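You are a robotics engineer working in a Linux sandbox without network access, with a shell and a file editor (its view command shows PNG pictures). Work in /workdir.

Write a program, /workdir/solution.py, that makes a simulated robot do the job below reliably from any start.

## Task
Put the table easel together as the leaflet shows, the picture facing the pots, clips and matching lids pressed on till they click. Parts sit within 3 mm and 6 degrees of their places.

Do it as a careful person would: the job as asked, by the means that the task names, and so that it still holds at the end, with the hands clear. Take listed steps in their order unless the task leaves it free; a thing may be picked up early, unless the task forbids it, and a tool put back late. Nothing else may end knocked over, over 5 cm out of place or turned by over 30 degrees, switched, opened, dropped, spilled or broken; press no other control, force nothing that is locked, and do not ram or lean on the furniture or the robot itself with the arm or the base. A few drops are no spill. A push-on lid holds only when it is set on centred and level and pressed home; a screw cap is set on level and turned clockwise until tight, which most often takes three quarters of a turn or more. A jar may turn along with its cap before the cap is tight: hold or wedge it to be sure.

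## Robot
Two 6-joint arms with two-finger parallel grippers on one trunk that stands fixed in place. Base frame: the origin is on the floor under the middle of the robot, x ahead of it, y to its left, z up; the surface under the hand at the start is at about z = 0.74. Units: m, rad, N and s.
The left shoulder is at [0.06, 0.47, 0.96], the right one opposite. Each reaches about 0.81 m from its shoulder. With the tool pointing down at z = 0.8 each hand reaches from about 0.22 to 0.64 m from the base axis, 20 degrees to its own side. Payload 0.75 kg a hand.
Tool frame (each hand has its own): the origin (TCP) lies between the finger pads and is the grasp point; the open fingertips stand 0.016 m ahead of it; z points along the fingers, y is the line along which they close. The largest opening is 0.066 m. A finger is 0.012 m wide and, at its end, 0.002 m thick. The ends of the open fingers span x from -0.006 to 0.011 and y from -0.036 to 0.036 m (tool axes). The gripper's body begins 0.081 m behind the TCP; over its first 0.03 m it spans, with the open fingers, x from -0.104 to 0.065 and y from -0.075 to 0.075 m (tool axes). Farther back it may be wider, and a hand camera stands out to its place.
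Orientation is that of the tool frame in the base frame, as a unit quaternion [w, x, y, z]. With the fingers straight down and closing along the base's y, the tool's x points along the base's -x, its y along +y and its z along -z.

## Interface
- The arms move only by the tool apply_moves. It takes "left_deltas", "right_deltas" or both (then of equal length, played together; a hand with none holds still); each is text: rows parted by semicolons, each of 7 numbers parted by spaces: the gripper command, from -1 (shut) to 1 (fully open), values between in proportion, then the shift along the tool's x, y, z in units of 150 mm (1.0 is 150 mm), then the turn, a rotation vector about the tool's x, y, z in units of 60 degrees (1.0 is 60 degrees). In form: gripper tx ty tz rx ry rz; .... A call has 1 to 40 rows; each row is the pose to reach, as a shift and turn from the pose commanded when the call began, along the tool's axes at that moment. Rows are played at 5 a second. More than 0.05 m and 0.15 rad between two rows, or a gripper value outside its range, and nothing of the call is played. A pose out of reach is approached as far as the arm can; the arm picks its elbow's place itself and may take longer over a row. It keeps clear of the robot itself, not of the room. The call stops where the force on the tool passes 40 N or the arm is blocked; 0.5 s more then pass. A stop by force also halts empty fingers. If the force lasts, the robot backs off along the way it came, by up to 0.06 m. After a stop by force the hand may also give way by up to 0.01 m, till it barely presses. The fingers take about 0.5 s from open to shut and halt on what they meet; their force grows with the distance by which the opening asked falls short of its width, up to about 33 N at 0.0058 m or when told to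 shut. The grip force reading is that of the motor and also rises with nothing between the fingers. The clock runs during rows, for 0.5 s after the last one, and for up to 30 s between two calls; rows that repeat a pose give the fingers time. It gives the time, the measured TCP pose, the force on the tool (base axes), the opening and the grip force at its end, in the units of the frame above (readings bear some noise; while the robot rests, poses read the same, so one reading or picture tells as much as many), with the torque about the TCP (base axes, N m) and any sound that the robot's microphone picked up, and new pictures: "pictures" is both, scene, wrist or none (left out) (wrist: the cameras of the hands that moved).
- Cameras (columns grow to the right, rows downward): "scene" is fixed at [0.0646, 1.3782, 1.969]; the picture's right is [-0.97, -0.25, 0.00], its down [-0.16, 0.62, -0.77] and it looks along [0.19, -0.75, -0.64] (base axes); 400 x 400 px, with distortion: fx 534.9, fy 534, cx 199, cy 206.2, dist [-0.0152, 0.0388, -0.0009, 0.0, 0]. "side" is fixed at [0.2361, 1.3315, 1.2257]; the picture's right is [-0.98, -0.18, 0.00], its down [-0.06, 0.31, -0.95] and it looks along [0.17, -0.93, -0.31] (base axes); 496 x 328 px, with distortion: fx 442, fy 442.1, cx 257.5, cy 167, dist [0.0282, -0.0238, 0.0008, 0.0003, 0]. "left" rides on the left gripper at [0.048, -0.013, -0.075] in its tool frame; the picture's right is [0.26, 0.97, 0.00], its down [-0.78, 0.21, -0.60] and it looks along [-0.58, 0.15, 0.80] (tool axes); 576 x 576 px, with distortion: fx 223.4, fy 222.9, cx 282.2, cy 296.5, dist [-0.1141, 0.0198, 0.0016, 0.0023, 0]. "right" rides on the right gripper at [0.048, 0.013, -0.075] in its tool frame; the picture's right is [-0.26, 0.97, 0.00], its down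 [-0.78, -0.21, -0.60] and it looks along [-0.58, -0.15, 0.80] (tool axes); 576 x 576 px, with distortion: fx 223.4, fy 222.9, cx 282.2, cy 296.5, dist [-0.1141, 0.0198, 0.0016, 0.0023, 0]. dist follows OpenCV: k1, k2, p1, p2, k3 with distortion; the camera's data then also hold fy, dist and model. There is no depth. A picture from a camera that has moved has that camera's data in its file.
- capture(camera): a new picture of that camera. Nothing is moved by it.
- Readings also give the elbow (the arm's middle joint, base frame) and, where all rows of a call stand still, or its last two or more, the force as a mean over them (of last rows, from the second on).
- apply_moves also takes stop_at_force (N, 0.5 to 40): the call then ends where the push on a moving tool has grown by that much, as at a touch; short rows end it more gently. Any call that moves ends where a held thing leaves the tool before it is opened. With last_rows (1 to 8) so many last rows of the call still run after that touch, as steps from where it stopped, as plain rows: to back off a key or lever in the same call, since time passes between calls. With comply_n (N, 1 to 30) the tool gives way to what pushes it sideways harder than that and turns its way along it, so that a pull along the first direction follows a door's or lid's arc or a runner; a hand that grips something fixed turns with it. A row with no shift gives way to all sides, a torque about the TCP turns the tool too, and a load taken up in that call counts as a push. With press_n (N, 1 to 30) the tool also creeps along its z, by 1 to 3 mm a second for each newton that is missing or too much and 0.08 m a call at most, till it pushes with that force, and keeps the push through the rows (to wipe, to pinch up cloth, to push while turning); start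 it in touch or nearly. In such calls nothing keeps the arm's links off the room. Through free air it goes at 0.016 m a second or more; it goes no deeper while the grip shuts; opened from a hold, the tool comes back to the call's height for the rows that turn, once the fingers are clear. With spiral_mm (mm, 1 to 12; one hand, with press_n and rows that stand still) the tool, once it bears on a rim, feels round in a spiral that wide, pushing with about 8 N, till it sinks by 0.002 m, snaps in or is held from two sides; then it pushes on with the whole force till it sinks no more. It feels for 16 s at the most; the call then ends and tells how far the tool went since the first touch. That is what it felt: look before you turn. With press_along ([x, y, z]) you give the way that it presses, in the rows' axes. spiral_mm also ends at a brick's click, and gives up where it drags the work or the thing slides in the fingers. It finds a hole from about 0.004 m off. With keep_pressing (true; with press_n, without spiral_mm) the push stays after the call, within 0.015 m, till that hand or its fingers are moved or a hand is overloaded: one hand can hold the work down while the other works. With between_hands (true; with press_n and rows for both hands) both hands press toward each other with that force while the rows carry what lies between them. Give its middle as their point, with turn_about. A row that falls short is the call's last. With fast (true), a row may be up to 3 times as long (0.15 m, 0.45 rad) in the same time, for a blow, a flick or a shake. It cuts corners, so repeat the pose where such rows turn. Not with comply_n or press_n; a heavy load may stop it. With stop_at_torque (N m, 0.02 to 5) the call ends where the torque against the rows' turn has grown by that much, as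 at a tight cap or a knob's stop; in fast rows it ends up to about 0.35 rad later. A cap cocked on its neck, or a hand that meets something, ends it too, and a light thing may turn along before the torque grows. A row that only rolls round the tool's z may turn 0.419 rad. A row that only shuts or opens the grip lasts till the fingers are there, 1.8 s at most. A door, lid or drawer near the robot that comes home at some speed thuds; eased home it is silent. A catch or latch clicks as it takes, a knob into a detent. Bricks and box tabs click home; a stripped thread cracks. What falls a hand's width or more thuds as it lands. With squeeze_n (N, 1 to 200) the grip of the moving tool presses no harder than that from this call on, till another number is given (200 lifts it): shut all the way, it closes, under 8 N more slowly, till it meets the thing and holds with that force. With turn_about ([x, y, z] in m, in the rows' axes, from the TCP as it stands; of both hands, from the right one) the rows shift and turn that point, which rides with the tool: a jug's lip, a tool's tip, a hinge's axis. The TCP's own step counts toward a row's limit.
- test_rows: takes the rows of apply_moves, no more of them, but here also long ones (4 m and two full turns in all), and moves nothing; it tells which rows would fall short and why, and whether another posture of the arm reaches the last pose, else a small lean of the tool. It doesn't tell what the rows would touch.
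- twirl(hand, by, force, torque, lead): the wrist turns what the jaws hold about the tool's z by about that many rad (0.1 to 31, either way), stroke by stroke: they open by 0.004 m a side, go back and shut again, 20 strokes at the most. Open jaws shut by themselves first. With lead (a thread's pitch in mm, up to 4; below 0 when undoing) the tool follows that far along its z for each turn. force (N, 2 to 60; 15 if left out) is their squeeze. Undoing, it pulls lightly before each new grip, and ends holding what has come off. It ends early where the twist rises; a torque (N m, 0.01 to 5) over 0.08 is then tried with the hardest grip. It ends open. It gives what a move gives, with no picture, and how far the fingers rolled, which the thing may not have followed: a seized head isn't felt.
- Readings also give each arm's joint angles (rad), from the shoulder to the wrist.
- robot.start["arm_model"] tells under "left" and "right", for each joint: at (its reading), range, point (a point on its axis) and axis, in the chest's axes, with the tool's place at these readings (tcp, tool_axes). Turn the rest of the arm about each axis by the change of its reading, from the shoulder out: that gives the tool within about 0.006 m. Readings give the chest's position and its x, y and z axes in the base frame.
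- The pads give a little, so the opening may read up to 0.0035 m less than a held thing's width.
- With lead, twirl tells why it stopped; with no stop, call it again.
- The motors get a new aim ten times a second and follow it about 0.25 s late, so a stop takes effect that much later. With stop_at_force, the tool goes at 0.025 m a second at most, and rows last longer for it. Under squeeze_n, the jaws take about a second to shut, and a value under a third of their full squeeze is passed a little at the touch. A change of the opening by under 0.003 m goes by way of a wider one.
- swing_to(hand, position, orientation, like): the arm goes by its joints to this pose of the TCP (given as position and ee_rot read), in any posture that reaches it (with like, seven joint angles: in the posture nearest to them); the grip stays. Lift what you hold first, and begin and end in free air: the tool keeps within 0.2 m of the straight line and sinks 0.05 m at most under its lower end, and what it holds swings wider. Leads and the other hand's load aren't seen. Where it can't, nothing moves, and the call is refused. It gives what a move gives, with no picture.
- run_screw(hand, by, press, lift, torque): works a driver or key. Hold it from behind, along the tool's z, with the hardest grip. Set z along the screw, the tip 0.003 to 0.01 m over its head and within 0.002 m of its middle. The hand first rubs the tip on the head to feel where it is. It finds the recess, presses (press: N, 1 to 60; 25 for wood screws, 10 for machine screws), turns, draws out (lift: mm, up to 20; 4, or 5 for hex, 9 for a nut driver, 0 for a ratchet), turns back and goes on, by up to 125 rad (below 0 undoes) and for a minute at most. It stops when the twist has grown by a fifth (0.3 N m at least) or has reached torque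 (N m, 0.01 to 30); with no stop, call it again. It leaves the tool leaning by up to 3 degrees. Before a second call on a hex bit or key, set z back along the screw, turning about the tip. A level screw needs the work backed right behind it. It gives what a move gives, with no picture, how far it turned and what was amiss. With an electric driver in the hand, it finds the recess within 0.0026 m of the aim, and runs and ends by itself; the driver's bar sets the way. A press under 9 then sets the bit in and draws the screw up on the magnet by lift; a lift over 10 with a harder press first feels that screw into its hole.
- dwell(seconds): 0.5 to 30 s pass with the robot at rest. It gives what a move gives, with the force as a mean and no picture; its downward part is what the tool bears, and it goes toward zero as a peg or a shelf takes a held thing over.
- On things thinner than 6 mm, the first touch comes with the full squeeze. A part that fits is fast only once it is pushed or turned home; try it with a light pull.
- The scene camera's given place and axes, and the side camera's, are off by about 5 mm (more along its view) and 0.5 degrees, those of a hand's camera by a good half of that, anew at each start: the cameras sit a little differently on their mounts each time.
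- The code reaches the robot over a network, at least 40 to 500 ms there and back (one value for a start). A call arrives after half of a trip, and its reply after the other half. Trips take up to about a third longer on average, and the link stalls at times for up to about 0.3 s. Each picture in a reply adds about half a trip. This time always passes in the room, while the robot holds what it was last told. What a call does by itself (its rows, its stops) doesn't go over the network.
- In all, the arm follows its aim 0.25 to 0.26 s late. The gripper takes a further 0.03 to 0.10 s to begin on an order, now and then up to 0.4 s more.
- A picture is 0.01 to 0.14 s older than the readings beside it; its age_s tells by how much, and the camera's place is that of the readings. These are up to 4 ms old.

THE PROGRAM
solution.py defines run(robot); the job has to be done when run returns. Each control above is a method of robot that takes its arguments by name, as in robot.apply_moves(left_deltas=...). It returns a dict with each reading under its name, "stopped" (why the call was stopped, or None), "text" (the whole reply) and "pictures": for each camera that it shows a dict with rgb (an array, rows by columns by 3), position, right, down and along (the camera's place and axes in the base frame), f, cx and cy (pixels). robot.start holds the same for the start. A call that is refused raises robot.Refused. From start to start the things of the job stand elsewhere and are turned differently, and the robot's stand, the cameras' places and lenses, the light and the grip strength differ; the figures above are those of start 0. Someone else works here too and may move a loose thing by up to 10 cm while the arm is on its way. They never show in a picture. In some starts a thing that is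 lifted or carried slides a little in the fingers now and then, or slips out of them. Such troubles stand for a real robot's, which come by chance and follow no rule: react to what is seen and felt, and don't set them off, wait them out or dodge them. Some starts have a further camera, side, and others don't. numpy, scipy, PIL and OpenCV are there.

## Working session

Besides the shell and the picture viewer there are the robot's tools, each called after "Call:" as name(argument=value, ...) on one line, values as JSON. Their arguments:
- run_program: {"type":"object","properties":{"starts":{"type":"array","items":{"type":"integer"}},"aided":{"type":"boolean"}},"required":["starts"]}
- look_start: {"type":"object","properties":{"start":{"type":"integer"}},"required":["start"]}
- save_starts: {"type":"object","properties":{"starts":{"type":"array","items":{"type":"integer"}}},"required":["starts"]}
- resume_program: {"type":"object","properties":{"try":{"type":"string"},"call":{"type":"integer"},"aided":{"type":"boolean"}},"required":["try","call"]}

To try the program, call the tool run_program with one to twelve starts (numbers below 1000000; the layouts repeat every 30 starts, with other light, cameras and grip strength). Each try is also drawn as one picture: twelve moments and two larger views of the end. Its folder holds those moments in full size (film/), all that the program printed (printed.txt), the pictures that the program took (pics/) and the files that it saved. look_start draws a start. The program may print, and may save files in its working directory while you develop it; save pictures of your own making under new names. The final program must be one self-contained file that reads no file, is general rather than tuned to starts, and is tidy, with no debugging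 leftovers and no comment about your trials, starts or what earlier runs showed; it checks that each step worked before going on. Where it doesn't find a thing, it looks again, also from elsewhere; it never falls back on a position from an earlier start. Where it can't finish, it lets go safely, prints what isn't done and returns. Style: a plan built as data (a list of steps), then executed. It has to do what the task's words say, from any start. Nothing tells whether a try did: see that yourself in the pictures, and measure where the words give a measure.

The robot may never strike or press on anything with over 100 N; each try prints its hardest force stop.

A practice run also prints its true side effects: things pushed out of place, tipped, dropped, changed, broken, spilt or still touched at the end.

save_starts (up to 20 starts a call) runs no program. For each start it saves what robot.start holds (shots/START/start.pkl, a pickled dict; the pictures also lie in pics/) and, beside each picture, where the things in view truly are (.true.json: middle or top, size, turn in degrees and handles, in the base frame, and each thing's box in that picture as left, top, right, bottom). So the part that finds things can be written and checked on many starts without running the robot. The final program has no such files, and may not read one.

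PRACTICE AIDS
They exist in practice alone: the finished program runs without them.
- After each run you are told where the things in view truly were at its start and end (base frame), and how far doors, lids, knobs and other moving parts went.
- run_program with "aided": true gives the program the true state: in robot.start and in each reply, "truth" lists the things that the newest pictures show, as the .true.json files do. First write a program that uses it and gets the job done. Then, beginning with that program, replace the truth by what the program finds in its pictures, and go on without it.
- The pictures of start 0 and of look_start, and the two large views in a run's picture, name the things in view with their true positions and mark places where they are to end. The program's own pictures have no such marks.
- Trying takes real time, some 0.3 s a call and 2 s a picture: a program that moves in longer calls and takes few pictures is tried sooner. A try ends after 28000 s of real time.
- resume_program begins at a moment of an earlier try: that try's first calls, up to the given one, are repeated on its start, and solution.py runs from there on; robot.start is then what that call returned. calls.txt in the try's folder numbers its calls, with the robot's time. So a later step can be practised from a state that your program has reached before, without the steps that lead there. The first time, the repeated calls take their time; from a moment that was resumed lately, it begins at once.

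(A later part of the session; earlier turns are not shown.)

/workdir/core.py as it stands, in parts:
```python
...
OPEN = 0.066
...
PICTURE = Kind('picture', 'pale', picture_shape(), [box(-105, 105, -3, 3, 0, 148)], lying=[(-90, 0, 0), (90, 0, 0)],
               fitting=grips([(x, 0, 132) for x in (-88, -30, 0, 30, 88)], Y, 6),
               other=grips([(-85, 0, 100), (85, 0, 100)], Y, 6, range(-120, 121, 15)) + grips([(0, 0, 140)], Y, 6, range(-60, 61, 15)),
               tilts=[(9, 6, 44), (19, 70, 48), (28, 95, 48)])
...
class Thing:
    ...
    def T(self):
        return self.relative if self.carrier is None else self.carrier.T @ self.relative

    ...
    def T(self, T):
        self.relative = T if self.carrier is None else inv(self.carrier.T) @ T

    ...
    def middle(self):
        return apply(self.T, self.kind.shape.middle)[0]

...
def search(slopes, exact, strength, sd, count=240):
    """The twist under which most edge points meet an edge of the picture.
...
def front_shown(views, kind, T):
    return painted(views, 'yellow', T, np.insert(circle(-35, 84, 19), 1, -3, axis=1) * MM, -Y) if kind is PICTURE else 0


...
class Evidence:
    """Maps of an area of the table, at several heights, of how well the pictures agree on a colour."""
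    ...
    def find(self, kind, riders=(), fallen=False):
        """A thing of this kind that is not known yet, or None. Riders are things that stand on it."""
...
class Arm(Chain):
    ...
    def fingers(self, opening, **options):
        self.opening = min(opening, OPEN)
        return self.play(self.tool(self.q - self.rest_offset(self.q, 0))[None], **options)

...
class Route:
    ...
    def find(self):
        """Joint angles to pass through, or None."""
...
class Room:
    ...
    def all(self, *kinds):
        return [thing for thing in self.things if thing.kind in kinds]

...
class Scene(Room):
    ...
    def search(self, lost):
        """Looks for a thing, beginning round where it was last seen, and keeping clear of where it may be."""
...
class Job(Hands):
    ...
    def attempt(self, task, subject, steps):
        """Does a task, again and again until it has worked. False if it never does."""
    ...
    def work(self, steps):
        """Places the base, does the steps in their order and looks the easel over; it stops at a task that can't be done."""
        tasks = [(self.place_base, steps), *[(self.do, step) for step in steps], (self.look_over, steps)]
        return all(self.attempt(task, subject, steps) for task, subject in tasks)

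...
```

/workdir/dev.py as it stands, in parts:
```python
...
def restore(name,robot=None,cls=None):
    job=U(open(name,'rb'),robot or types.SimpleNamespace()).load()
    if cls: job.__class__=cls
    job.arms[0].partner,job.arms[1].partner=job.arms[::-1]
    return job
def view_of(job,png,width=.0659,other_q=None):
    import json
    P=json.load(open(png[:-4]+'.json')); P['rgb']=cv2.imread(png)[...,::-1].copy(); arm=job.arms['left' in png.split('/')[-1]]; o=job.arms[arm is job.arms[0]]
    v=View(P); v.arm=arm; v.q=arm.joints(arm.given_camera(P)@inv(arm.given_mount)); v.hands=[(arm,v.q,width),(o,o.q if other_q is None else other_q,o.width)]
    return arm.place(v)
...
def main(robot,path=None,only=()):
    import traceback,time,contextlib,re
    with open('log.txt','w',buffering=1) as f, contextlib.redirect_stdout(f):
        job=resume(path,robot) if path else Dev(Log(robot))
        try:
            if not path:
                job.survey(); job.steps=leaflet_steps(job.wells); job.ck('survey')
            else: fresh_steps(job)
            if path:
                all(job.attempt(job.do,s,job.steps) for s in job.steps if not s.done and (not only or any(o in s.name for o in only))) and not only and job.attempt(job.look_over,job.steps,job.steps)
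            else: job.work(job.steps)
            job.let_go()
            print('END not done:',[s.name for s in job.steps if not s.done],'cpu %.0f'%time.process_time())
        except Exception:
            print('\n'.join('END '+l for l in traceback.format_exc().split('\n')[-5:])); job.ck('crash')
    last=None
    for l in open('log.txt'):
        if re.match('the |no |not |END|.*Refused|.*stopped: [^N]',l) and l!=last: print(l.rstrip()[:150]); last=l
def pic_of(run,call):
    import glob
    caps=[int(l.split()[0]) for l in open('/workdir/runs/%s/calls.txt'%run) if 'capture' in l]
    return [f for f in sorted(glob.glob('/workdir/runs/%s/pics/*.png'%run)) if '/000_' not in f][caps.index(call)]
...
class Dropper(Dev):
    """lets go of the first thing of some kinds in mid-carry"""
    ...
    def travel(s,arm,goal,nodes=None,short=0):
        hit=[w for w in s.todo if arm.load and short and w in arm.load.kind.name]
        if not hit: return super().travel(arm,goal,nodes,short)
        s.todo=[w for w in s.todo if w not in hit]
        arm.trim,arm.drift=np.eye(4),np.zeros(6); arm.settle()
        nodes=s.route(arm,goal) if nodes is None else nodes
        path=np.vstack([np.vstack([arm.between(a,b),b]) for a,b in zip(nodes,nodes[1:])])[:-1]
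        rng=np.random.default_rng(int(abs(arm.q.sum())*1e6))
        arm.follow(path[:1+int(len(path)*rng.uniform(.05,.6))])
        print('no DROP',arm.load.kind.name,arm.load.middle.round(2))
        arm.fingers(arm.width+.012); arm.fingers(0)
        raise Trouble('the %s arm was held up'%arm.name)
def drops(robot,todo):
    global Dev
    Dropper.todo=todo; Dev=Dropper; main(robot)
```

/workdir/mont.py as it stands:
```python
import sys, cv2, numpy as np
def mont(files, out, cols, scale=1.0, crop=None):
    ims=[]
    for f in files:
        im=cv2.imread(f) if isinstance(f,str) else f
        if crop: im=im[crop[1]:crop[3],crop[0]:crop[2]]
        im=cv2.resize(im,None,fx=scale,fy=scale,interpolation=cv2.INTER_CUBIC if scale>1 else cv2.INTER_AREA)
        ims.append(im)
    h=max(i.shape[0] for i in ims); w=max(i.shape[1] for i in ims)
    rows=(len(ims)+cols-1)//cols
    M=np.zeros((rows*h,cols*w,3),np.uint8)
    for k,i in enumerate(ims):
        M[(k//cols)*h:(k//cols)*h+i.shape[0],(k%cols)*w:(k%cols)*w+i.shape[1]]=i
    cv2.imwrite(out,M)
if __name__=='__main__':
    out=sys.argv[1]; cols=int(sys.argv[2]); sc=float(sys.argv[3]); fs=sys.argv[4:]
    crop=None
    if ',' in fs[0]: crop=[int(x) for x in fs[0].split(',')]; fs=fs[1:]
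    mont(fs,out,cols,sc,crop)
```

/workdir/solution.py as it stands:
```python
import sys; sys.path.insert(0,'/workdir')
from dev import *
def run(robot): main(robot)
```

```bash
cd /workdir; awk '/^brown pot/{f=1} /^yellow lid/{f=0} f' runs/059_start78/log.txt | cut -c1-125 | grep -v 'line\|confirm' | head -44
```

```text
brown pot
  leg brown pot [ 0.42 -0.44  0.74] right [ 0.  0. 25.] lean 10 variant 0 [ 0.36 -0.15  0.75] True None
  width 0.0389
    look   [[-1.1, -1.8, 30.7]] [-0.3  0.1  0.3] [-10.5 -12.5   0.3] [0.95 0.7 ]
    close  [[-4.5, -0.7, 24.7]] [-0.3  5.   0.2] [2.7 4.8 4.5] []
    close  [[-5.2, 1.2, 19.7]] [ 0.3  5.1 -0.1] [-5.5 -7.8  4.4] []
    in     [[4.3, -2.3, 11.8]] [-0.5 -0.8  0.1] [ 7.5 12.9  1. ] []
    look   [[3.8, -3.1, 11.9]] [-0.4 -0.9  0.2] [ 7.5 12.9  1. ] [0.94 0.68]
    look   [[4.7, -4.0, 30.0]] [-0.2 -0.8  0.2] [-2.7 -4.3 -9.6] [0.95 0.72]
    close  [[4.5, -0.0, 22.9]] [ 0.1 -5.2  0.3] [1.3 3.  4.4] []
    close  [[5.7, -0.4, 19.5]] [-0.4 -4.8  0. ] [-1.3 -3.6  3.6] []
    in     [[-1.1, -1.9, 11.2]] [-0.5 -0.3 -0.5] [ -9.2 -14.5  11.3] []
    look   [[-3.5, -3.1, 12.0]] [-0.9  4.8 -0.7] [ -9.2 -14.5  11.3] [0.94 0.71]
    look   [[-3.0, -3.6, 30.9]] [-1.2  4.6 -0.5] [-1.4 -1.  -8.5] [0.95 0.71]
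    close  [[-4.6, -1.6, 24.7]] [-0.4  4.8  0.1] [1.8 2.3 4.4] []
    close  [[-5.9, 1.2, 19.6]] [0.2 5.4 0. ] [ -7.5 -11.3   1.1] []
    in     [[5.6, -1.3, 12.5]] [-0.7 -0.6 -0.2] [ 8.5 13.2  1.3] []
    look   [[4.9, -1.9, 12.8]] [-0.7 -1.  -0.2] [ 8.5 13.2  1.3] [0.94 0.68]
    look   [[6.1, -3.2, 30.4]] [-0.7 -1.2 -0.2] [-2.5 -3.1 -8.5] [0.95 0.65]
    close  [[5.6, -0.7, 24.0]] [-0.2 -5.1 -0.1] [1.5 1.5 3.9] []
    close  [[5.3, 0.2, 19.2]] [ 0.  -4.9  0.2] [0.7 0.8 4.6] []
    in     [[-0.7, -3.0, 11.6]] [-0.5 -0.1 -0.1] [ -9.5 -14.1  11.6] []
    look   [[-3.5, -3.8, 12.2]] [-1.5  5.  -0.3] [ -9.5 -14.1  11.6] [0.95 0.66]
the brown pot does not go in
brown pot
  leg brown pot [ 0.36 -0.15  0.85] right [ 0.  0. 25.] lean 10 variant 0 [ 0.51 -0.41  0.74] False None
  leg brown pot [ 0.52 -0.41  0.74] right [ 0.  0. 25.] lean 15 variant 20 [ 0.36 -0.15  0.75] True None
  width 0.0385
    look   [[0.2, -3.4, 29.4]] [-1.  -0.3 -0. ] [ -8.7 -12.    2.8] [0.92 0.78]
    close  [[-5.5, 0.4, 23.8]] [ 0.2  5.3 -0.2] [ -8.3 -11.5   2.9] []
    close  [[-3.8, -1.1, 22.4]] [-0.1  4.8  0.3] [5.1 7.7 0.7] []
    in     [[-0.3, 0.6, 4.4]] [-0.1  0.1 -0. ] [10.6 14.2 -6.2] []
    look   [[-1.4, -0.6, 4.6]] [-0.7  0.6  0. ] [10.6 14.2 -6.2] [0.91 0.78]
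    down   [[-0.7, 0.9, -1.3]] [-0.1  0.1  0.2] [-3.6 -5.9  6.7] []
    ease   [[0.4, -0.7, -1.2]] [-0.1 -0.2 -0.2] [-14.8 -18.6   8.9] []
    left [-0.4  0.5 -0.2 -0.8 -0.5 -0. ] [np.float64(0.74), np.float64(0.74)]
```

```bash
cd /workdir; python3 - <<'E'
import glob,re,numpy as np
L=[]
for f in sorted(glob.glob('runs/05[1-9]*/log.txt')+glob.glob('runs/04[6-9]*/log.txt')):
    t=open(f).read()
    F=[np.array(m.split(),float) for m in re.findall(r'face [\d.]+ \[([^\]]*)\]',t)]
    if not F: continue
    tail=t[t.index('    face'):]
    L.append((F[0][0],F[-1][0],F[-1][1],F[-1][3]))
    if 'ease' in tail or re.search(r'\nthe ',tail): print(f[5:-8],[tuple(x[[0,1,3]].tolist()) for x in F],re.findall(r'\nthe .*',tail))
L=np.array(L); print(len(L)); print(np.sort(abs(L[:,0]))); print(np.sort(L[:,2]))
E
```

```text
051_start33 [(-2.7, -2.2, -1.2), (-3.6, -0.9, -1.0), (-2.6, 1.6, 0.1), (-3.2, -0.6, -1.5)] []
052_start66 [(2.1, -4.5, -2.9), (-0.3, 1.0, 0.0)] []
052_start76 [(1.2, -4.6, -2.2), (2.5, 0.8, 0.0), (0.2, 0.7, -0.1)] []
056_start14 [(2.4, -2.2, -1.3), (-2.0, 0.1, -0.1)] []
058_start19 [(1.6, -2.6, -1.5), (2.0, 1.5, -0.2), (0.6, -0.4, -0.6)] []
059_start79 [(2.7, -2.5, -1.9), (0.9, 1.9, -0.3)] []
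059_start81 [(2.6, -2.4, -1.3), (0.8, 0.7, -0.1)] []
44
[0.  0.1 0.1 0.2 0.3 0.3 0.3 0.3 0.3 0.4 0.5 0.5 0.5 0.5 0.6 0.6 0.6 0.6
 0.6 0.8 0.8 0.8 0.9 0.9 0.9 0.9 1.2 1.2 1.2 1.3 1.3 1.4 1.4 1.4 1.6 1.6
 1.8 1.8 1.9 2.1 2.4 2.6 2.7 2.7]
[-1.7 -0.8 -0.6 -0.4 -0.4  0.   0.1  0.1  0.4  0.5  0.5  0.5  0.6  0.7
  0.7  0.7  0.7  0.7  0.8  0.8  0.8  0.9  0.9  0.9  0.9  0.9  0.9  0.9
  0.9  0.9  1.   1.   1.   1.1  1.1  1.2  1.2  1.4  1.4  1.6  1.6  1.7
  1.9  1.9]
```

```bash
cd /workdir; awk '/^lower rail/{f=1} /^picture/{f=0} f' runs/059_start77/log.txt | cut -c1-135 | grep -v 'line\|close' | head -14; sed -n 188,198p runs/059_start77/calls.txt | cut -c1-80 | tr '\n' ';'; echo; awk '/^yellow pot/{f=1} /^red pot/{f=0} f' runs/059_start78/log.txt | cut -c1-135 | grep -v 'line\|close' | head -14;  sed -n 294,302p runs/059_start78/calls.txt | cut -c1-80| tr '\n' ';'; for s in 056_start16 056_start21 054_start1 054_start3 054_start5 054_start7; do echo $s $(grep 'DROP' runs/$s/log.txt | cut -c8-) '|' $(grep '^the \|^no hand' runs/$s/log.txt | sort | uniq -c | sort -rn | head -2); done
```

```text
lower rail
  leg rail [0.42 0.25 0.75] left [80.  0. 24.] lean 40 variant 0 [0.46 0.44 0.74] False None
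  #176 confirm rail True [ -2.3  -0.9  -0.0 | -0.8   3.7   0.6]
  #178 confirm rail True [  0.6   0.2  -0.4 |  0.5  -2.3   0.0]
  width 0.0079
  #189 confirm rail True [  3.5  -1.7  -0.2 | -3.5   2.2   0.6]
  leg rail [0.47 0.44 0.74] left [ 0.  0. 20.] lean 10 variant 1 [ 0.35 -0.05  0.76] True None
  #191 confirm rail True [  0.7   2.3   1.3 |  2.8  -1.8  -0.1]
  #193 confirm rail True [  0.7   0.4  -1.0 |  0.5  -0.5   0.0]
  width 0.0079
   #197 apply_moves stopped: stopped in row 3 (left hand): the held thing left the tool; the commanded pose is now the measured one []
the right arm was held up: stopped in row 3 (left hand): the held thing left the tool; the commanded pose is now the measured one
the rail has slipped out
lower rail
188 343.7 s apply_moves;189 343.9 s capture;190 350.1 s apply_moves;191 350.2 s capture;192 351.6 s apply_moves;193 351.7 s capture;194 353.1 s apply_moves;195 354.5 s apply_moves;196 356.0 s apply_moves;197 357.2 s apply_moves;198 359.4 s apply_moves;
yellow pot
  leg yellow pot [ 0.36 -0.33  0.74] right [ 0.  0. 25.] lean 5 variant 14 [ 0.36 -0.    0.75] True None
  #295 confirm yellow pot True [  0.4  -0.7  -1.5 | -0.4   1.3   0.0]
  #297 confirm yellow pot True [  0.2   1.0   0.4 | -0.0   0.2  -0.0]
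  width 0.0385
   #301 apply_moves stopped: stopped in row 8 (right hand): the held thing left the tool; the commanded pose is now the measured one []
the right arm was held up: stopped in row 8 (right hand): the held thing left the tool; the commanded pose is now the measured one
the yellow pot has slipped out
  #309 confirm slotted block True [  2.2   0.3  -0.4 | -0.6  -0.1  -0.2]
  #309 confirm brown pot True [  0.6   0.1  -0.1 |  0.6   0.2  -0.0]
  #309 confirm yellow lid True [ -0.4  -0.1  -0.6 | -0.4   0.4  -0.0]
  #309 confirm red lid True [  1.3   0.3  -0.8 | -0.2  -0.0   0.0]
yellow pot
  leg yellow pot [ 0.33 -0.24  0.74] right [ 0.  0. 25.] lean 10 variant 16 [ 0.36 -0.    0.75] True None
294 490.0 s apply_moves;295 490.1 s capture;296 491.5 s apply_moves;297 491.6 s capture;298 493.0 s apply_moves;299 494.4 s apply_moves;300 495.6 s apply_moves;301 499.3 s apply_moves;302 501.7 s apply_moves;056_start16 rail [0.59 0.27 0.98] | 9 no hand can bring the rail there 1 the rail has slipped out
056_start21 rail [0.69 0.33 0.93] | 9 no hand can bring the rail there 1 the rail has slipped out
054_start1 clip [0.45 0.23 0.99] | 9 the clip is nowhere to be seen 1 the left arm was held up
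054_start3 red lid [ 0.39 -0.17 0.86] clip [0.29 0.1 0.79] | 6 the red lid is nowhere to be seen 3 no hand can bring the red lid there
054_start5 clip [0.37 0.25 0.92] | 9 the clip is nowhere to be seen 1 the left arm was held up
054_start7 clip [0.32 0.02 0.82] | 7 the clip is nowhere to be seen 2 no hand can bring the clip there
```

```bash
cd /workdir; python3 - <<'E'
s=open('dev.py').read()
s=s.replace("rng.uniform(.05,.6)","rng.uniform(0,.35)").replace("arm.fingers(arm.width+.012); arm.fingers(0)","arm.fingers(min(arm.width+.025,OPEN)); arm.fingers(0)")
s=s.replace("""def drops(robot,todo):
    global Dev
    Dropper.todo=todo; Dev=Dropper; main(robot)""","""    def work(s,steps):
        n=[x.name for x in steps].index(s.upto)+1
        return all(s.attempt(t,x,steps) for t,x in [(s.place_base,steps),*[(s.do,x) for x in steps[:n]]])
def drops(robot,todo,upto='brown lid'):
    global Dev
    Dropper.todo=todo; Dropper.upto=upto; Dev=Dropper; main(robot)""")
s=s.replace("print('END not done:',[s.name for s in job.steps if not s.done],","print('END not done:',[s.name for s in job.steps if not s.done][:2],")
open('dev.py','w').write(s)
E
printf "import sys; sys.path.insert(0,'/workdir')\nfrom dev import *\ndef run(robot): drops(robot,['picture'],'picture')\n" > solution.py
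```

```text
(no output)
```

Call:
run_program(starts=[0,3,12,15,18,20,22,25])

```text
start 0: the program ran to its end; ended at 467 s after 208 calls; force stops 0; side effects: none; picture: runs/060_start0/film.png
truly, at the start (base frame, m): easel base middle [0.438, 0.041, 0.75], turned -92.0 degrees; green easel side middle [0.505, -0.204, 0.833], turned -89.0 degrees; green easel side middle [0.507, -0.274, 0.833], turned -89.0 degrees; orange cross rail middle [0.29, 0.259, 0.757], turned -85.0 degrees; orange cross rail middle [0.551, 0.375, 0.757], turned 119.0 degrees; picture board middle [0.511, 0.344, 0.828], turned -73.0 degrees; yellow paint pot middle [0.671, -0.292, 0.762], turned 22.0 degrees; red paint pot middle [0.412, -0.136, 0.762], turned 108.0 degrees; brown paint pot middle [0.389, -0.249, 0.762], turned -18.0 degrees; black picture clip middle [0.614, 0.217, 0.755], turned -111.0 degrees; black picture clip middle [0.372, 0.461, 0.755], turned -168.0 degrees; yellow pot lid middle [0.221, 0.157, 0.746], turned -146.0 degrees; red pot lid middle [0.267, 0.013, 0.746], turned 0.0 degrees; brown pot lid middle [0.28, -0.119, 0.746], turned -168.0 degrees; slotted rest middle [0.461, 0.329, 0.753], turned -73.0 degrees; slotted block middle [0.517, -0.239, 0.755], turned -89.0 degrees
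truly, at the end (base frame, m): easel base middle [0.44, 0.058, 0.75], turned -53.0 degrees; green easel side middle [0.409, 0.147, 0.823], turned -53.0 degrees; green easel side middle [0.517, 0.004, 0.823], turned -53.0 degrees; orange cross rail middle [0.487, 0.094, 0.895], turned 127.0 degrees; orange cross rail middle [0.429, 0.05, 0.779], turned -53.0 degrees; picture board middle [0.453, 0.069, 0.856], turned -53.0 degrees; yellow paint pot middle [0.671, -0.292, 0.762], turned 22.0 degrees; red paint pot middle [0.412, -0.136, 0.762], turned 108.0 degrees; brown paint pot middle [0.389, -0.249, 0.762], turned -18.0 degrees; black picture clip middle [0.614, 0.217, 0.755], turned -111.0 degrees; black picture clip middle [0.372, 0.461, 0.755], turned -168.0 degrees; yellow pot lid middle [0.221, 0.157, 0.746], turned -146.0 degrees; red pot lid middle [0.267, 0.013, 0.746], turned 0.0 degrees; brown pot lid middle [0.28, -0.119, 0.746], turned -168.0 degrees; slotted rest middle [0.459, 0.331, 0.753], turned -74.0 degrees; slotted block middle [0.517, -0.238, 0.755], turned -89.0 degrees
no DROP picture [0.5  0.28 0.94]
the left arm was held up
the picture has slipped out
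END not done: ['left clip', 'right clip'] cpu 97

start 3: the program ran to its end; ended at 480 s after 223 calls; force stops 0; side effects: none; picture: runs/060_start3/film.png
truly, at the start (base frame, m): easel base middle [0.548, -0.072, 0.75], turned 169.0 degrees; green easel side middle [0.443, -0.395, 0.833], turned -80.0 degrees; green easel side middle [0.456, -0.464, 0.833], turned -80.0 degrees; orange cross rail middle [0.334, 0.307, 0.757], turned 78.0 degrees; orange cross rail middle [0.432, 0.231, 0.771], turned -112.0 degrees; picture board middle [0.529, 0.193, 0.828], turned -112.0 degrees; yellow paint pot middle [0.308, -0.35, 0.762], turned 30.0 degrees; red paint pot middle [0.526, -0.268, 0.762], turned -172.0 degrees; brown paint pot middle [0.389, -0.289, 0.762], turned -54.0 degrees; black picture clip middle [0.321, 0.053, 0.755], turned 118.0 degrees; black picture clip middle [0.346, 0.123, 0.755], turned 115.0 degrees; yellow pot lid middle [0.6, -0.305, 0.746], turned 49.0 degrees; red pot lid middle [0.342, -0.215, 0.746], turned 88.0 degrees; brown pot lid middle [0.357, -0.131, 0.746], turned 70.0 degrees; slotted block middle [0.46, -0.427, 0.755], turned -80.0 degrees; slotted rest middle [0.481, 0.212, 0.753], turned -112.0 degrees
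truly, at the end (base frame, m): easel base middle [0.392, -0.114, 0.75], turned -82.0 degrees; green easel side middle [0.433, -0.199, 0.823], turned -82.0 degrees; green easel side middle [0.409, -0.021, 0.823], turned -82.0 degrees; orange cross rail middle [0.379, -0.116, 0.779], turned -82.0 degrees; orange cross rail middle [0.451, -0.106, 0.895], turned -82.0 degrees; picture board middle [0.41, -0.113, 0.856], turned -82.0 degrees; yellow paint pot middle [0.308, -0.35, 0.762], turned 30.0 degrees; red paint pot middle [0.526, -0.268, 0.762], turned -172.0 degrees; brown paint pot middle [0.389, -0.289, 0.762], turned -54.0 degrees; black picture clip middle [0.321, 0.053, 0.755], turned 118.0 degrees; black picture clip middle [0.346, 0.123, 0.755], turned 115.0 degrees; yellow pot lid middle [0.6, -0.305, 0.746], turned 49.0 degrees; red pot lid middle [0.593, -0.429, 0.746], turned 47.0 degrees; brown pot lid middle [0.357, -0.53, 0.746], turned 26.0 degrees; slotted block middle [0.46, -0.427, 0.755], turned -80.0 degrees; slotted rest middle [0.479, 0.213, 0.753], turned -112.0 degrees
no DROP picture [0.52 0.18 0.89]
the left arm was held up
the picture has slipped out
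END not done: ['left clip', 'right clip'] cpu 112

start 12: the program ran to its end; ended at 534 s after 324 calls; force stops 0; side effects: none; picture: runs/060_start12/film.png
truly, at the start (base frame, m): easel base middle [0.515, -0.002, 0.75], turned 1.0 degrees; green easel side middle [0.395, -0.197, 0.833], turned -57.0 degrees; green easel side middle [0.433, -0.256, 0.833], turned -57.0 degrees; orange cross rail middle [0.469, 0.313, 0.771], turned -95.0 degrees; orange cross rail middle [0.316, 0.129, 0.757], turned 107.0 degrees; picture board middle [0.521, 0.308, 0.828], turned -95.0 degrees; yellow paint pot middle [0.477, -0.372, 0.762], turned -55.0 degrees; red paint pot middle [0.603, -0.22, 0.762], turned -134.0 degrees; brown paint pot middle [0.281, -0.274, 0.762], turned -153.0 degrees; black picture clip middle [0.315, 0.468, 0.755], turned -114.0 degrees; black picture clip middle [0.614, 0.345, 0.755], turned 90.0 degrees; yellow pot lid middle [0.279, -0.164, 0.746], turned 139.0 degrees; red pot lid middle [0.291, -0.056, 0.746], turned 50.0 degrees; brown pot lid middle [0.374, -0.373, 0.746], turned -154.0 degrees; slotted rest middle [0.469, 0.313, 0.753], turned -95.0 degrees; slotted block middle [0.424, -0.22, 0.755], turned -57.0 degrees
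truly, at the end (base frame, m): easel base middle [0.337, -0.002, 0.75], turned 0.0 degrees; green easel side middle [0.247, 0.027, 0.823], turned 0.0 degrees; green easel side middle [0.427, 0.027, 0.823], turned 0.0 degrees; orange cross rail middle [0.338, -0.015, 0.779], turned 180.0 degrees; orange cross rail middle [0.338, 0.057, 0.895], turned 180.0 degrees; picture board middle [0.338, 0.016, 0.856], turned 0.0 degrees; yellow paint pot middle [0.477, -0.372, 0.762], turned -55.0 degrees; red paint pot middle [0.603, -0.22, 0.762], turned -134.0 degrees; brown paint pot middle [0.281, -0.274, 0.762], turned -153.0 degrees; black picture clip middle [0.315, 0.468, 0.755], turned -114.0 degrees; black picture clip middle [0.614, 0.345, 0.755], turned 90.0 degrees; yellow pot lid middle [0.279, -0.164, 0.746], turned 139.0 degrees; red pot lid middle [0.41, -0.498, 0.746], turned -1.0 degrees; brown pot lid middle [0.374, -0.373, 0.746], turned -154.0 degrees; slotted rest middle [0.467, 0.313, 0.753], turned -95.0 degrees; slotted block middle [0.423, -0.221, 0.755], turned -57.0 degrees
the base or the right side cannot be made out
the right side does not go in
no DROP picture [0.51 0.16 0.98]
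the left arm was held up
the picture has slipped out
END not done: ['left clip', 'right clip'] cpu 119

start 15: the program ran to its end; ended at 428 s after 221 calls; force stops 0; side effects: none; picture: runs/060_start15/film.png
truly, at the start (base frame, m): easel base middle [0.443, -0.1, 0.75], turned -90.0 degrees; green easel side middle [0.544, -0.369, 0.833], turned -110.0 degrees; green easel side middle [0.52, -0.435, 0.833], turned -110.0 degrees; orange cross rail middle [0.537, 0.221, 0.771], turned -63.0 degrees; orange cross rail middle [0.369, 0.321, 0.757], turned -105.0 degrees; picture board middle [0.584, 0.244, 0.828], turned -63.0 degrees; yellow paint pot middle [0.302, -0.441, 0.762], turned 55.0 degrees; red paint pot middle [0.401, -0.276, 0.762], turned 154.0 degrees; brown paint pot middle [0.272, -0.111, 0.762], turned 177.0 degrees; black picture clip middle [0.292, -0.006, 0.755], turned -71.0 degrees; black picture clip middle [0.244, 0.079, 0.755], turned -2.0 degrees; yellow pot lid middle [0.59, -0.208, 0.746], turned -165.0 degrees; red pot lid middle [0.424, -0.355, 0.746], turned 170.0 degrees; brown pot lid middle [0.319, -0.33, 0.746], turned -54.0 degrees; slotted block middle [0.543, -0.406, 0.755], turned -110.0 degrees; slotted rest middle [0.537, 0.221, 0.753], turned -63.0 degrees
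truly, at the end (base frame, m): easel base middle [0.446, -0.067, 0.75], turned -82.0 degrees; green easel side middle [0.462, 0.026, 0.823], turned -82.0 degrees; green easel side middle [0.487, -0.152, 0.823], turned -82.0 degrees; orange cross rail middle [0.433, -0.07, 0.779], turned 98.0 degrees; orange cross rail middle [0.505, -0.059, 0.895], turned -82.0 degrees; picture board middle [0.464, -0.066, 0.856], turned -82.0 degrees; yellow paint pot middle [0.302, -0.441, 0.762], turned 55.0 degrees; red paint pot middle [0.401, -0.276, 0.762], turned 154.0 degrees; brown paint pot middle [0.272, -0.111, 0.762], turned 177.0 degrees; black picture clip middle [0.292, -0.006, 0.755], turned -71.0 degrees; black picture clip middle [0.244, 0.079, 0.755], turned -2.0 degrees; yellow pot lid middle [0.59, -0.208, 0.746], turned -165.0 degrees; red pot lid middle [0.424, -0.355, 0.746], turned 170.0 degrees; brown pot lid middle [0.319, -0.33, 0.746], turned -54.0 degrees; slotted block middle [0.543, -0.406, 0.755], turned -110.0 degrees; slotted rest middle [0.539, 0.222, 0.753], turned -63.0 degrees
no DROP picture [0.55 0.16 1.  ]
the left arm was held up
the picture has slipped out
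END not done: ['left clip', 'right clip'] cpu 107

start 18: the program ran to its end; ended at 454 s after 258 calls; force stops 0; side effects: none; picture: runs/060_start18/film.png
truly, at the start (base frame, m): easel base middle [0.568, -0.023, 0.75], turned 97.0 degrees; green easel side middle [0.657, -0.227, 0.833], turned -96.0 degrees; green easel side middle [0.649, -0.297, 0.833], turned -96.0 degrees; orange cross rail middle [0.372, 0.193, 0.757], turned 90.0 degrees; orange cross rail middle [0.342, 0.232, 0.757], turned -92.0 degrees; picture board middle [0.693, 0.282, 0.828], turned -59.0 degrees; yellow paint pot middle [0.36, -0.327, 0.762], turned 80.0 degrees; red paint pot middle [0.369, -0.067, 0.762], turned 12.0 degrees; brown paint pot middle [0.415, -0.437, 0.762], turned -162.0 degrees; black picture clip middle [0.367, -0.01, 0.755], turned -67.0 degrees; black picture clip middle [0.45, 0.159, 0.755], turned 16.0 degrees; yellow pot lid middle [0.339, -0.458, 0.746], turned 62.0 degrees; red pot lid middle [0.457, -0.257, 0.746], turned -82.0 degrees; brown pot lid middle [0.716, -0.458, 0.746], turned -85.0 degrees; slotted block middle [0.664, -0.263, 0.755], turned -96.0 degrees; slotted rest middle [0.648, 0.255, 0.753], turned -59.0 degrees
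truly, at the end (base frame, m): easel base middle [0.416, -0.088, 0.75], turned -93.0 degrees; green easel side middle [0.449, 0.0, 0.823], turned -93.0 degrees; green easel side middle [0.441, -0.18, 0.823], turned -93.0 degrees; orange cross rail middle [0.475, -0.091, 0.895], turned 88.0 degrees; orange cross rail middle [0.403, -0.088, 0.779], turned -93.0 degrees; picture board middle [0.434, -0.09, 0.856], turned 87.0 degrees; yellow paint pot middle [0.36, -0.327, 0.762], turned 80.0 degrees; red paint pot middle [0.477, -0.357, 0.762], turned -20.0 degrees; brown paint pot middle [0.415, -0.437, 0.762], turned -162.0 degrees; black picture clip middle [0.583, -0.394, 0.755], turned -165.0 degrees; black picture clip middle [0.45, 0.159, 0.755], turned 16.0 degrees; yellow pot lid middle [0.339, -0.458, 0.746], turned 62.0 degrees; red pot lid middle [0.457, -0.257, 0.746], turned -82.0 degrees; brown pot lid middle [0.716, -0.458, 0.746], turned -85.0 degrees
no DROP picture [0.67 0.21 0.89]
the left arm was held up
the picture has slipped out
END not done: ['left clip', 'right clip'] cpu 122

start 20: the program ran to its end; ended at 469 s after 234 calls; force stops 0; side effects: none; picture: runs/060_start20/film.png
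truly, at the start (base frame, m): easel base middle [0.567, 0.131, 0.75], turned 178.0 degrees; green easel side middle [0.574, -0.184, 0.833], turned -90.0 degrees; green easel side middle [0.574, -0.254, 0.833], turned -90.0 degrees; orange cross rail middle [0.653, 0.468, 0.757], turned -97.0 degrees; orange cross rail middle [0.35, 0.386, 0.757], turned -85.0 degrees; picture board middle [0.59, 0.428, 0.828], turned -109.0 degrees; yellow paint pot middle [0.37, -0.316, 0.762], turned 139.0 degrees; red paint pot middle [0.379, -0.092, 0.762], turned 170.0 degrees; brown paint pot middle [0.458, -0.06, 0.762], turned -175.0 degrees; black picture clip middle [0.398, 0.477, 0.755], turned 1.0 degrees; black picture clip middle [0.302, 0.28, 0.755], turned -17.0 degrees; yellow pot lid middle [0.39, 0.173, 0.746], turned -3.0 degrees; red pot lid middle [0.362, -0.226, 0.746], turned 45.0 degrees; brown pot lid middle [0.296, -0.295, 0.746], turned -91.0 degrees; slotted rest middle [0.541, 0.445, 0.753], turned -109.0 degrees
truly, at the end (base frame, m): easel base middle [0.434, 0.109, 0.75], turned -25.0 degrees; green easel side middle [0.364, 0.172, 0.823], turned -25.0 degrees; green easel side middle [0.528, 0.097, 0.823], turned -25.0 degrees; orange cross rail middle [0.428, 0.096, 0.779], turned 155.0 degrees; orange cross rail middle [0.458, 0.163, 0.895], turned 155.0 degrees; picture board middle [0.582, 0.234, 0.755], turned -5.0 degrees; yellow paint pot middle [0.37, -0.316, 0.762], turned 139.0 degrees; red paint pot middle [0.379, -0.092, 0.762], turned 170.0 degrees; brown paint pot middle [0.458, -0.06, 0.762], turned -175.0 degrees; black picture clip middle [0.398, 0.477, 0.755], turned 1.0 degrees; black picture clip middle [0.302, 0.28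, 0.755], turned -17.0 degrees; yellow pot lid middle [0.432, 0.54, 0.746], turned 52.0 degrees; red pot lid middle [0.362, -0.226, 0.746], turned 45.0 degrees; brown pot lid middle [0.296, -0.295, 0.746], turned -91.0 degrees; slotted rest middle [0.541, 0.445, 0.753], turned -109.0 degrees
no DROP picture [0.53 0.23 0.99]
the left arm was held up
the picture has slipped out
the picture is not between the fingers
no hand can bring the picture there
END not done: ['picture', 'left clip'] cpu 156

start 22: the program ran to its end; ended at 652 s after 322 calls; force stops 0; side effects: none; picture: runs/060_start22/film.png
truly, at the start (base frame, m): easel base middle [0.485, 0.096, 0.75], turned 22.0 degrees; green easel side middle [0.466, -0.118, 0.833], turned -79.0 degrees; green easel side middle [0.48, -0.186, 0.833], turned -79.0 degrees; orange cross rail middle [0.552, 0.393, 0.771], turned -118.0 degrees; orange cross rail middle [0.365, 0.423, 0.757], turned 92.0 degrees; picture board middle [0.598, 0.369, 0.828], turned -118.0 degrees; yellow paint pot middle [0.333, -0.311, 0.762], turned -54.0 degrees; red paint pot middle [0.277, 0.155, 0.762], turned 14.0 degrees; brown paint pot middle [0.647, -0.113, 0.762], turned -152.0 degrees; black picture clip middle [0.261, 0.264, 0.755], turned -35.0 degrees; black picture clip middle [0.32, 0.395, 0.755], turned -73.0 degrees; yellow pot lid middle [0.419, -0.329, 0.746], turned -5.0 degrees; red pot lid middle [0.286, -0.187, 0.746], turned 105.0 degrees; brown pot lid middle [0.282, 0.049, 0.746], turned -94.0 degrees; slotted block middle [0.484, -0.15, 0.755], turned -79.0 degrees; slotted rest middle [0.552, 0.393, 0.753], turned -118.0 degrees
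truly, at the end (base frame, m): easel base middle [0.447, 0.101, 0.75], turned -36.0 degrees; green easel side middle [0.391, 0.178, 0.823], turned -37.0 degrees; green easel side middle [0.536, 0.071, 0.823], turned -37.0 degrees; orange cross rail middle [0.439, 0.09, 0.779], turned -36.0 degrees; orange cross rail middle [0.482, 0.148, 0.895], turned -36.0 degrees; picture board middle [0.457, 0.116, 0.856], turned -37.0 degrees; yellow paint pot middle [0.333, -0.311, 0.762], turned -54.0 degrees; red paint pot middle [0.277, 0.155, 0.762], turned 14.0 degrees; brown paint pot middle [0.647, -0.113, 0.762], turned -152.0 degrees; black picture clip middle [0.261, 0.264, 0.755], turned -35.0 degrees; black picture clip middle [0.32, 0.395, 0.755], turned -73.0 degrees; yellow pot lid middle [0.419, -0.329, 0.746], turned -5.0 degrees; red pot lid middle [0.286, -0.187, 0.746], turned 105.0 degrees; brown pot lid middle [0.282, 0.049, 0.746], turned -94.0 degrees; slotted rest middle [0.549, 0.395, 0.753], turned -118.0 degrees
no DROP picture [0.59 0.36 0.88]
the left arm was held up
the picture has slipped out
the picture is not between the fingers
END not done: ['left clip', 'right clip'] cpu 171

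start 25: the program ran to its end; ended at 589 s after 256 calls; force stops 0; side effects: none; picture: runs/060_start25/film.png
truly, at the start (base frame, m): easel base middle [0.461, 0.061, 0.75], turned -83.0 degrees; green easel side middle [0.543, -0.238, 0.833], turned -102.0 degrees; green easel side middle [0.528, -0.307, 0.833], turned -102.0 degrees; orange cross rail middle [0.521, 0.356, 0.771], turned -100.0 degrees; orange cross rail middle [0.239, 0.116, 0.757], turned 77.0 degrees; picture board middle [0.572, 0.347, 0.828], turned -100.0 degrees; yellow paint pot middle [0.323, -0.421, 0.762], turned 144.0 degrees; red paint pot middle [0.296, -0.264, 0.762], turned 153.0 degrees; brown paint pot middle [0.27, -0.049, 0.762], turned -158.0 degrees; black picture clip middle [0.309, 0.185, 0.755], turned -34.0 degrees; black picture clip middle [0.43, 0.24, 0.755], turned -172.0 degrees; yellow pot lid middle [0.369, -0.297, 0.746], turned 14.0 degrees; red pot lid middle [0.432, -0.398, 0.746], turned -9.0 degrees; brown pot lid middle [0.326, -0.13, 0.746], turned 136.0 degrees; slotted rest middle [0.521, 0.356, 0.753], turned -100.0 degrees; slotted block middle [0.546, -0.275, 0.755], turned -102.0 degrees
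truly, at the end (base frame, m): easel base middle [0.422, 0.038, 0.75], turned -55.0 degrees; green easel side middle [0.394, 0.129, 0.823], turned -55.0 degrees; green easel side middle [0.497, -0.019, 0.823], turned -55.0 degrees; orange cross rail middle [0.412, 0.03, 0.779], turned 125.0 degrees; orange cross rail middle [0.471, 0.072, 0.895], turned -55.0 degrees; picture board middle [0.436, 0.049, 0.856], turned -55.0 degrees; yellow paint pot middle [0.323, -0.421, 0.762], turned 144.0 degrees; red paint pot middle [0.296, -0.264, 0.762], turned 153.0 degrees; brown paint pot middle [0.27, -0.049, 0.762], turned -158.0 degrees; black picture clip middle [0.309, 0.185, 0.755], turned -34.0 degrees; black picture clip middle [0.428, 0.24, 0.755], turned -172.0 degrees; yellow pot lid middle [0.369, -0.297, 0.746], turned 14.0 degrees; red pot lid middle [0.432, -0.398, 0.746], turned -9.0 degrees; brown pot lid middle [0.326, -0.13, 0.746], turned 136.0 degrees; slotted rest middle [0.519, 0.355, 0.753], turned -99.0 degrees; slotted block middle [0.546, -0.274, 0.755], turned -102.0 degrees
no DROP picture [0.56 0.33 0.89]
the left arm was held up
the picture has slipped out
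the picture is not between the fingers
END not done: ['left clip', 'right clip'] cpu 139
```

```bash
cd /workdir; export OMP_NUM_THREADS=1 OPENBLAS_NUM_THREADS=1; awk '/^picture/{f=1} f' runs/060_start18/log.txt | cut -c1-135 | grep -v 'line\|close' | head -30;  awk '/^picture/{f=1} f' runs/060_start20/log.txt | cut -c1-135 | grep -v 'line\|close' | head -18; ls runs/060_start18/ck*[2][0-9][0-9]* runs/060_start20/ck*trouble* | xargs -n1 basename | tr '\n' ' '; sed -n 38,62p src/f_seek.py
```

```text
picture
  leg picture [0.7  0.28 0.76] left [-30.   0. 132.] lean 50 variant 0 [ 0.42 -0.09  0.78] True None
  #203 confirm picture True [ -1.0  -0.2   0.5 |  0.2  -0.1   0.2]
  #205 confirm picture True [ -0.4   0.1   0.4 |  0.1   0.0   0.0]
  width 0.0052
no DROP picture [0.67 0.21 0.89]
the left arm was held up
the picture has slipped out
  #219 confirm clip True [  0.2   0.2  -2.3 | -0.2  -0.4   0.0]
picture
  leg picture [0.8  0.35 0.75] left [  0.   0. 140.] lean 15 variant 2 [ 0.4  -0.03  1.02] False (184, np.int64(0))
  #221 confirm picture True [  0.2  -1.1   0.4 |  0.4   0.1   0.1]
  #223 confirm picture True [  0.5  -0.5  -0.1 | -0.0  -0.0   0.1]
  width 0.0054
  #231 confirm picture True [  4.4   1.8   3.5 |  0.3  -1.1   1.3]
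  #233 confirm picture True [  2.2  -0.6  -1.0 | -0.6  -0.1   0.2]
  width 0.0052
  leg picture [ 0.41 -0.03  1.02] right [ 88.   0. 132.] lean 70 variant 0 [ 0.42 -0.09  0.78] True None
    look   [[-2.4, 0.1, 22.0], [-2.4, 0.0, 24.6]] [-0.6 -0.8 -0. ] [3.7 0.7 3.8] [0.89 0.85 0.71 0.75]
    in     [[0.7, 0.6, 1.6], [0.7, 0.5, 1.6]] [ 0.  0. -0.] [ 4.3 -0.9  4.1] []
    look   [[0.6, 1.5, 1.3], [0.6, 1.3, 1.8]] [ 0.2 -0.2 -0.1] [ 4.3 -0.9  4.1] [0.89 0.79 0.79 0.75]
    down   [[0.4, 1.2, 0.3], [0.4, 0.7, -0.5]] [-0.   0.2 -0.1] [-0.3  0.7  7.6] []
    ease   [[0.4, 1.6, -0.1], [0.4, 0.8, -0.5]] [-0.   0.1 -0.3] [-0.8 -3.4  4.9] []
    left [-0.1  0.8  0.7  0.2  1.  -0.6] [ 0.1  0.5  0.1 -0.1  0.1 -0.3] [ 0.7 -2.1  0.5 -1.4  0.1 -0. ] [np.float64(0.77), np.float64(
END not done: ['left clip', 'right clip'] cpu 122
picture
  leg picture [0.6  0.43 0.75] left [  0.   0. 132.] lean 0 variant 0 [0.44 0.11 0.78] True None
  #189 confirm picture True [ -0.3  -0.4  -0.1 |  0.3  -0.3   0.1]
  #191 confirm picture True [ -0.2   0.0   0.2 | -0.1  -0.0  -0.1]
  width 0.0053
no DROP picture [0.53 0.23 0.99]
   #196 apply_moves stopped: None ['heard: thud']
the left arm was held up
the picture has slipped out
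  #206 confirm red pot True [  0.2  -0.9  -3.2 | -0.5   0.3  -0.1]
  #206 confirm brown pot True [  0.1  -0.2  -1.6 | -0.4   0.2   0.1]
picture
  leg picture [0.55 0.2  0.75] left [-30.   0. 132.] lean 20 variant 0 [0.44 0.11 0.78] True None
  #208 confirm picture True [  5.8   5.2  -2.4 |  2.3  -3.9  -0.6]
  #210 confirm picture True [ -1.4  -2.5  -0.8 |  1.5  -0.9  -0.2]
  width 0.0
the picture is not between the fingers
  #220 confirm slotted block True [  0.3  -1.4   0.2 | -0.2   0.2   0.1]
ck_201_lower_rail.pkl ck_212_trouble.pkl ck_242_hover.pkl ck_256_picture.pkl ck_197_trouble.pkl ck_214_trouble.pkl ck_220_trouble.pkl ck_226_trouble.pkl ck_232_trouble.pkl ck_233_trouble.pkl 

def slot_shown(view, T, blockers):
    """How much the mouth of a clip's slot stands out from the ribs beside it, less what is expected of a plain face."""
    mouth = np.array([(15 * s, 0, z, s, 0, 0) for s in (-1, 1) for z in range(3, 15, 2)] + [(x, 0, 0, 0, 0, -1) for x in range(-11, 12, 2)])
    points, eye = apply(T, mouth[:, :3] * MM), view.T[:3, 3]
    pixels = view.project(points + np.outer([0, -6.7, 6.7], T[:3, 1])[:, None] * MM)
    facing = dot(unit(eye - points), mouth[:, 3:] @ T[:3, :3].T)
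    seen = (facing > 0.2) & view.shows(pixels).all(0)
    for shape, place in blockers:
        seen &= ~shape.hides(apply(inv(place), eye)[0], apply(inv(place), points))
    levels = np.log(cv2.remap(view.rgb, pixels.astype(np.float32), None, cv2.INTER_LINEAR).mean(2) + 10)
    contrast = np.minimum(abs(levels[1:] - levels[0]).min(0) / 0.12, 2)
    return (seen * facing * (contrast - 1)).sum() * 0.17 / norm(eye - T[:3, 3])


def slot_turned(views, T, blockers, doubt=0):
    """A clip's outline is the same whichever narrow face its slot opens to: T, turned to where the pictures show the slot."""
    poses = T @ pose(CLIP.shape.middle) @ spin(Y, np.arange(4) * np.pi / 2) @ pose(-CLIP.shape.middle)
    scores = [sum(slot_shown(view, turned, blockers) for view in views) + turned[2, 2] for turned in poses]
    return poses[np.argmax(np.add(scores, [doubt, 0, 0, 0]))]


class Evidence:
    """Maps of an area of the table, at several heights, of how well the pictures agree on a colour."""
```

```bash
cd /workdir; export OMP_NUM_THREADS=1 OPENBLAS_NUM_THREADS=1; cat > t21.py <<'E'
from dev import *
from mont import mont
ims=[cv2.imread(f) for f in ['runs/060_start18/o_221.jpg','runs/060_start18/o_231.jpg','runs/060_start18/o_205.jpg','runs/060_start20/o_208.jpg','runs/060_start20/o_210.jpg']]
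ims.append(cv2.imread(pic_of('060_start20',219)) if 0 else cv2.imread('runs/060_start20/o_220.jpg') if __import__('os').path.exists('runs/060_start20/o_220.jpg') else ims[-1])
mont([cv2.resize(i[:,:576],(430,430)) for i in ims],'v/a.png',3)
E
python3 t21.py
```

```text
(no output)
```

View /workdir/v/a.png

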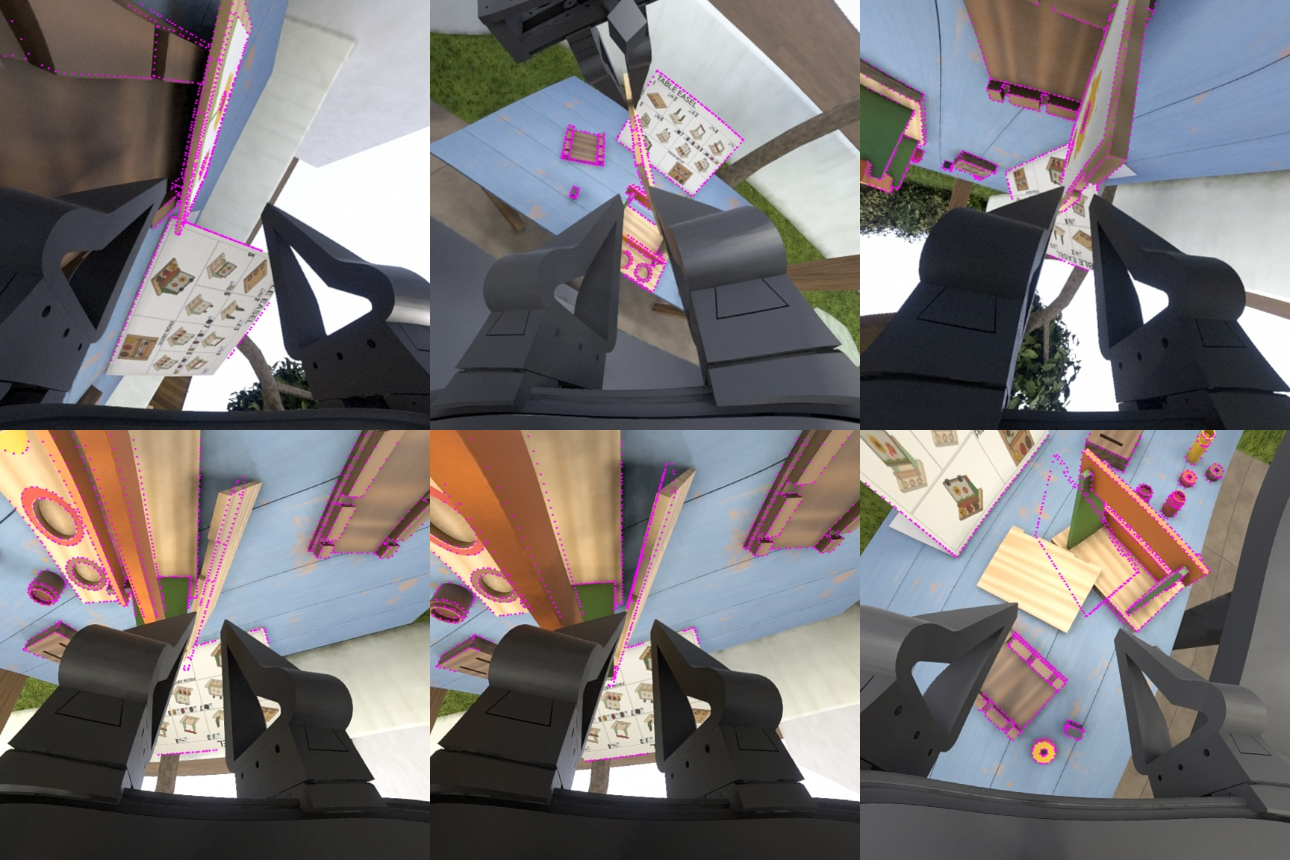

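```bash
cd /workdir; export OMP_NUM_THREADS=1 OPENBLAS_NUM_THREADS=1; cat > t21.py <<'E'
from dev import *
from mont import mont
import glob
caps=[int(l.split()[0]) for l in open('runs/060_start18/calls.txt') if 'capture' in l]
print([c for c in caps if c>205])
ims=[cv2.imread(pic_of('060_start18',c)) for c in [c for c in caps if 212<c<220][:3]]
ims+=[cv2.imread('runs/060_start18/o_244.jpg')[:,576:]]
o=cv2.imread(sorted(glob.glob('runs/060_start18/o_25*.jpg'))[-1]); ims+=[o[:,:576],o[:,576:]]
mont([cv2.resize(i[:,:576],(430,430)) for i in ims],'v/a.png',3)
job=restore('runs/060_start18/ck_212_trouble.pkl',cls=Job)
V=[view_of(job,pic_of('060_start18',c)) for c in caps if 212<c<220]
pic=job.all(PICTURE)[0]; job.things.remove(pic)
for k in range(3):
    t=Evidence(V,job.things,job.table).find(PICTURE,fallen=True)
    if t: print(t.middle.round(3),t.T[:3,1].round(2),t.T[:3,2].round(2),np.round(t.quality,2),front_shown(V,PICTURE,t.T))
E
python3 t21.py
```

```text
[215, 217, 219, 221, 223, 228, 231, 233, 240, 243, 244, 249, 250, 255, 256]
[0.743 0.31  0.762] [-0.19 -0.11 -0.97] [ 0.78  0.59 -0.22] [1.25 0.83] 0.9863013698630136
[0.743 0.31  0.763] [-0.19 -0.11 -0.97] [ 0.78  0.59 -0.22] [1.25 1.01] 0.9863013698630136
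[0.742 0.31  0.763] [-0.19 -0.12 -0.97] [-0.78 -0.59  0.22] [1.01 0.83] 0.0847048726925883
```

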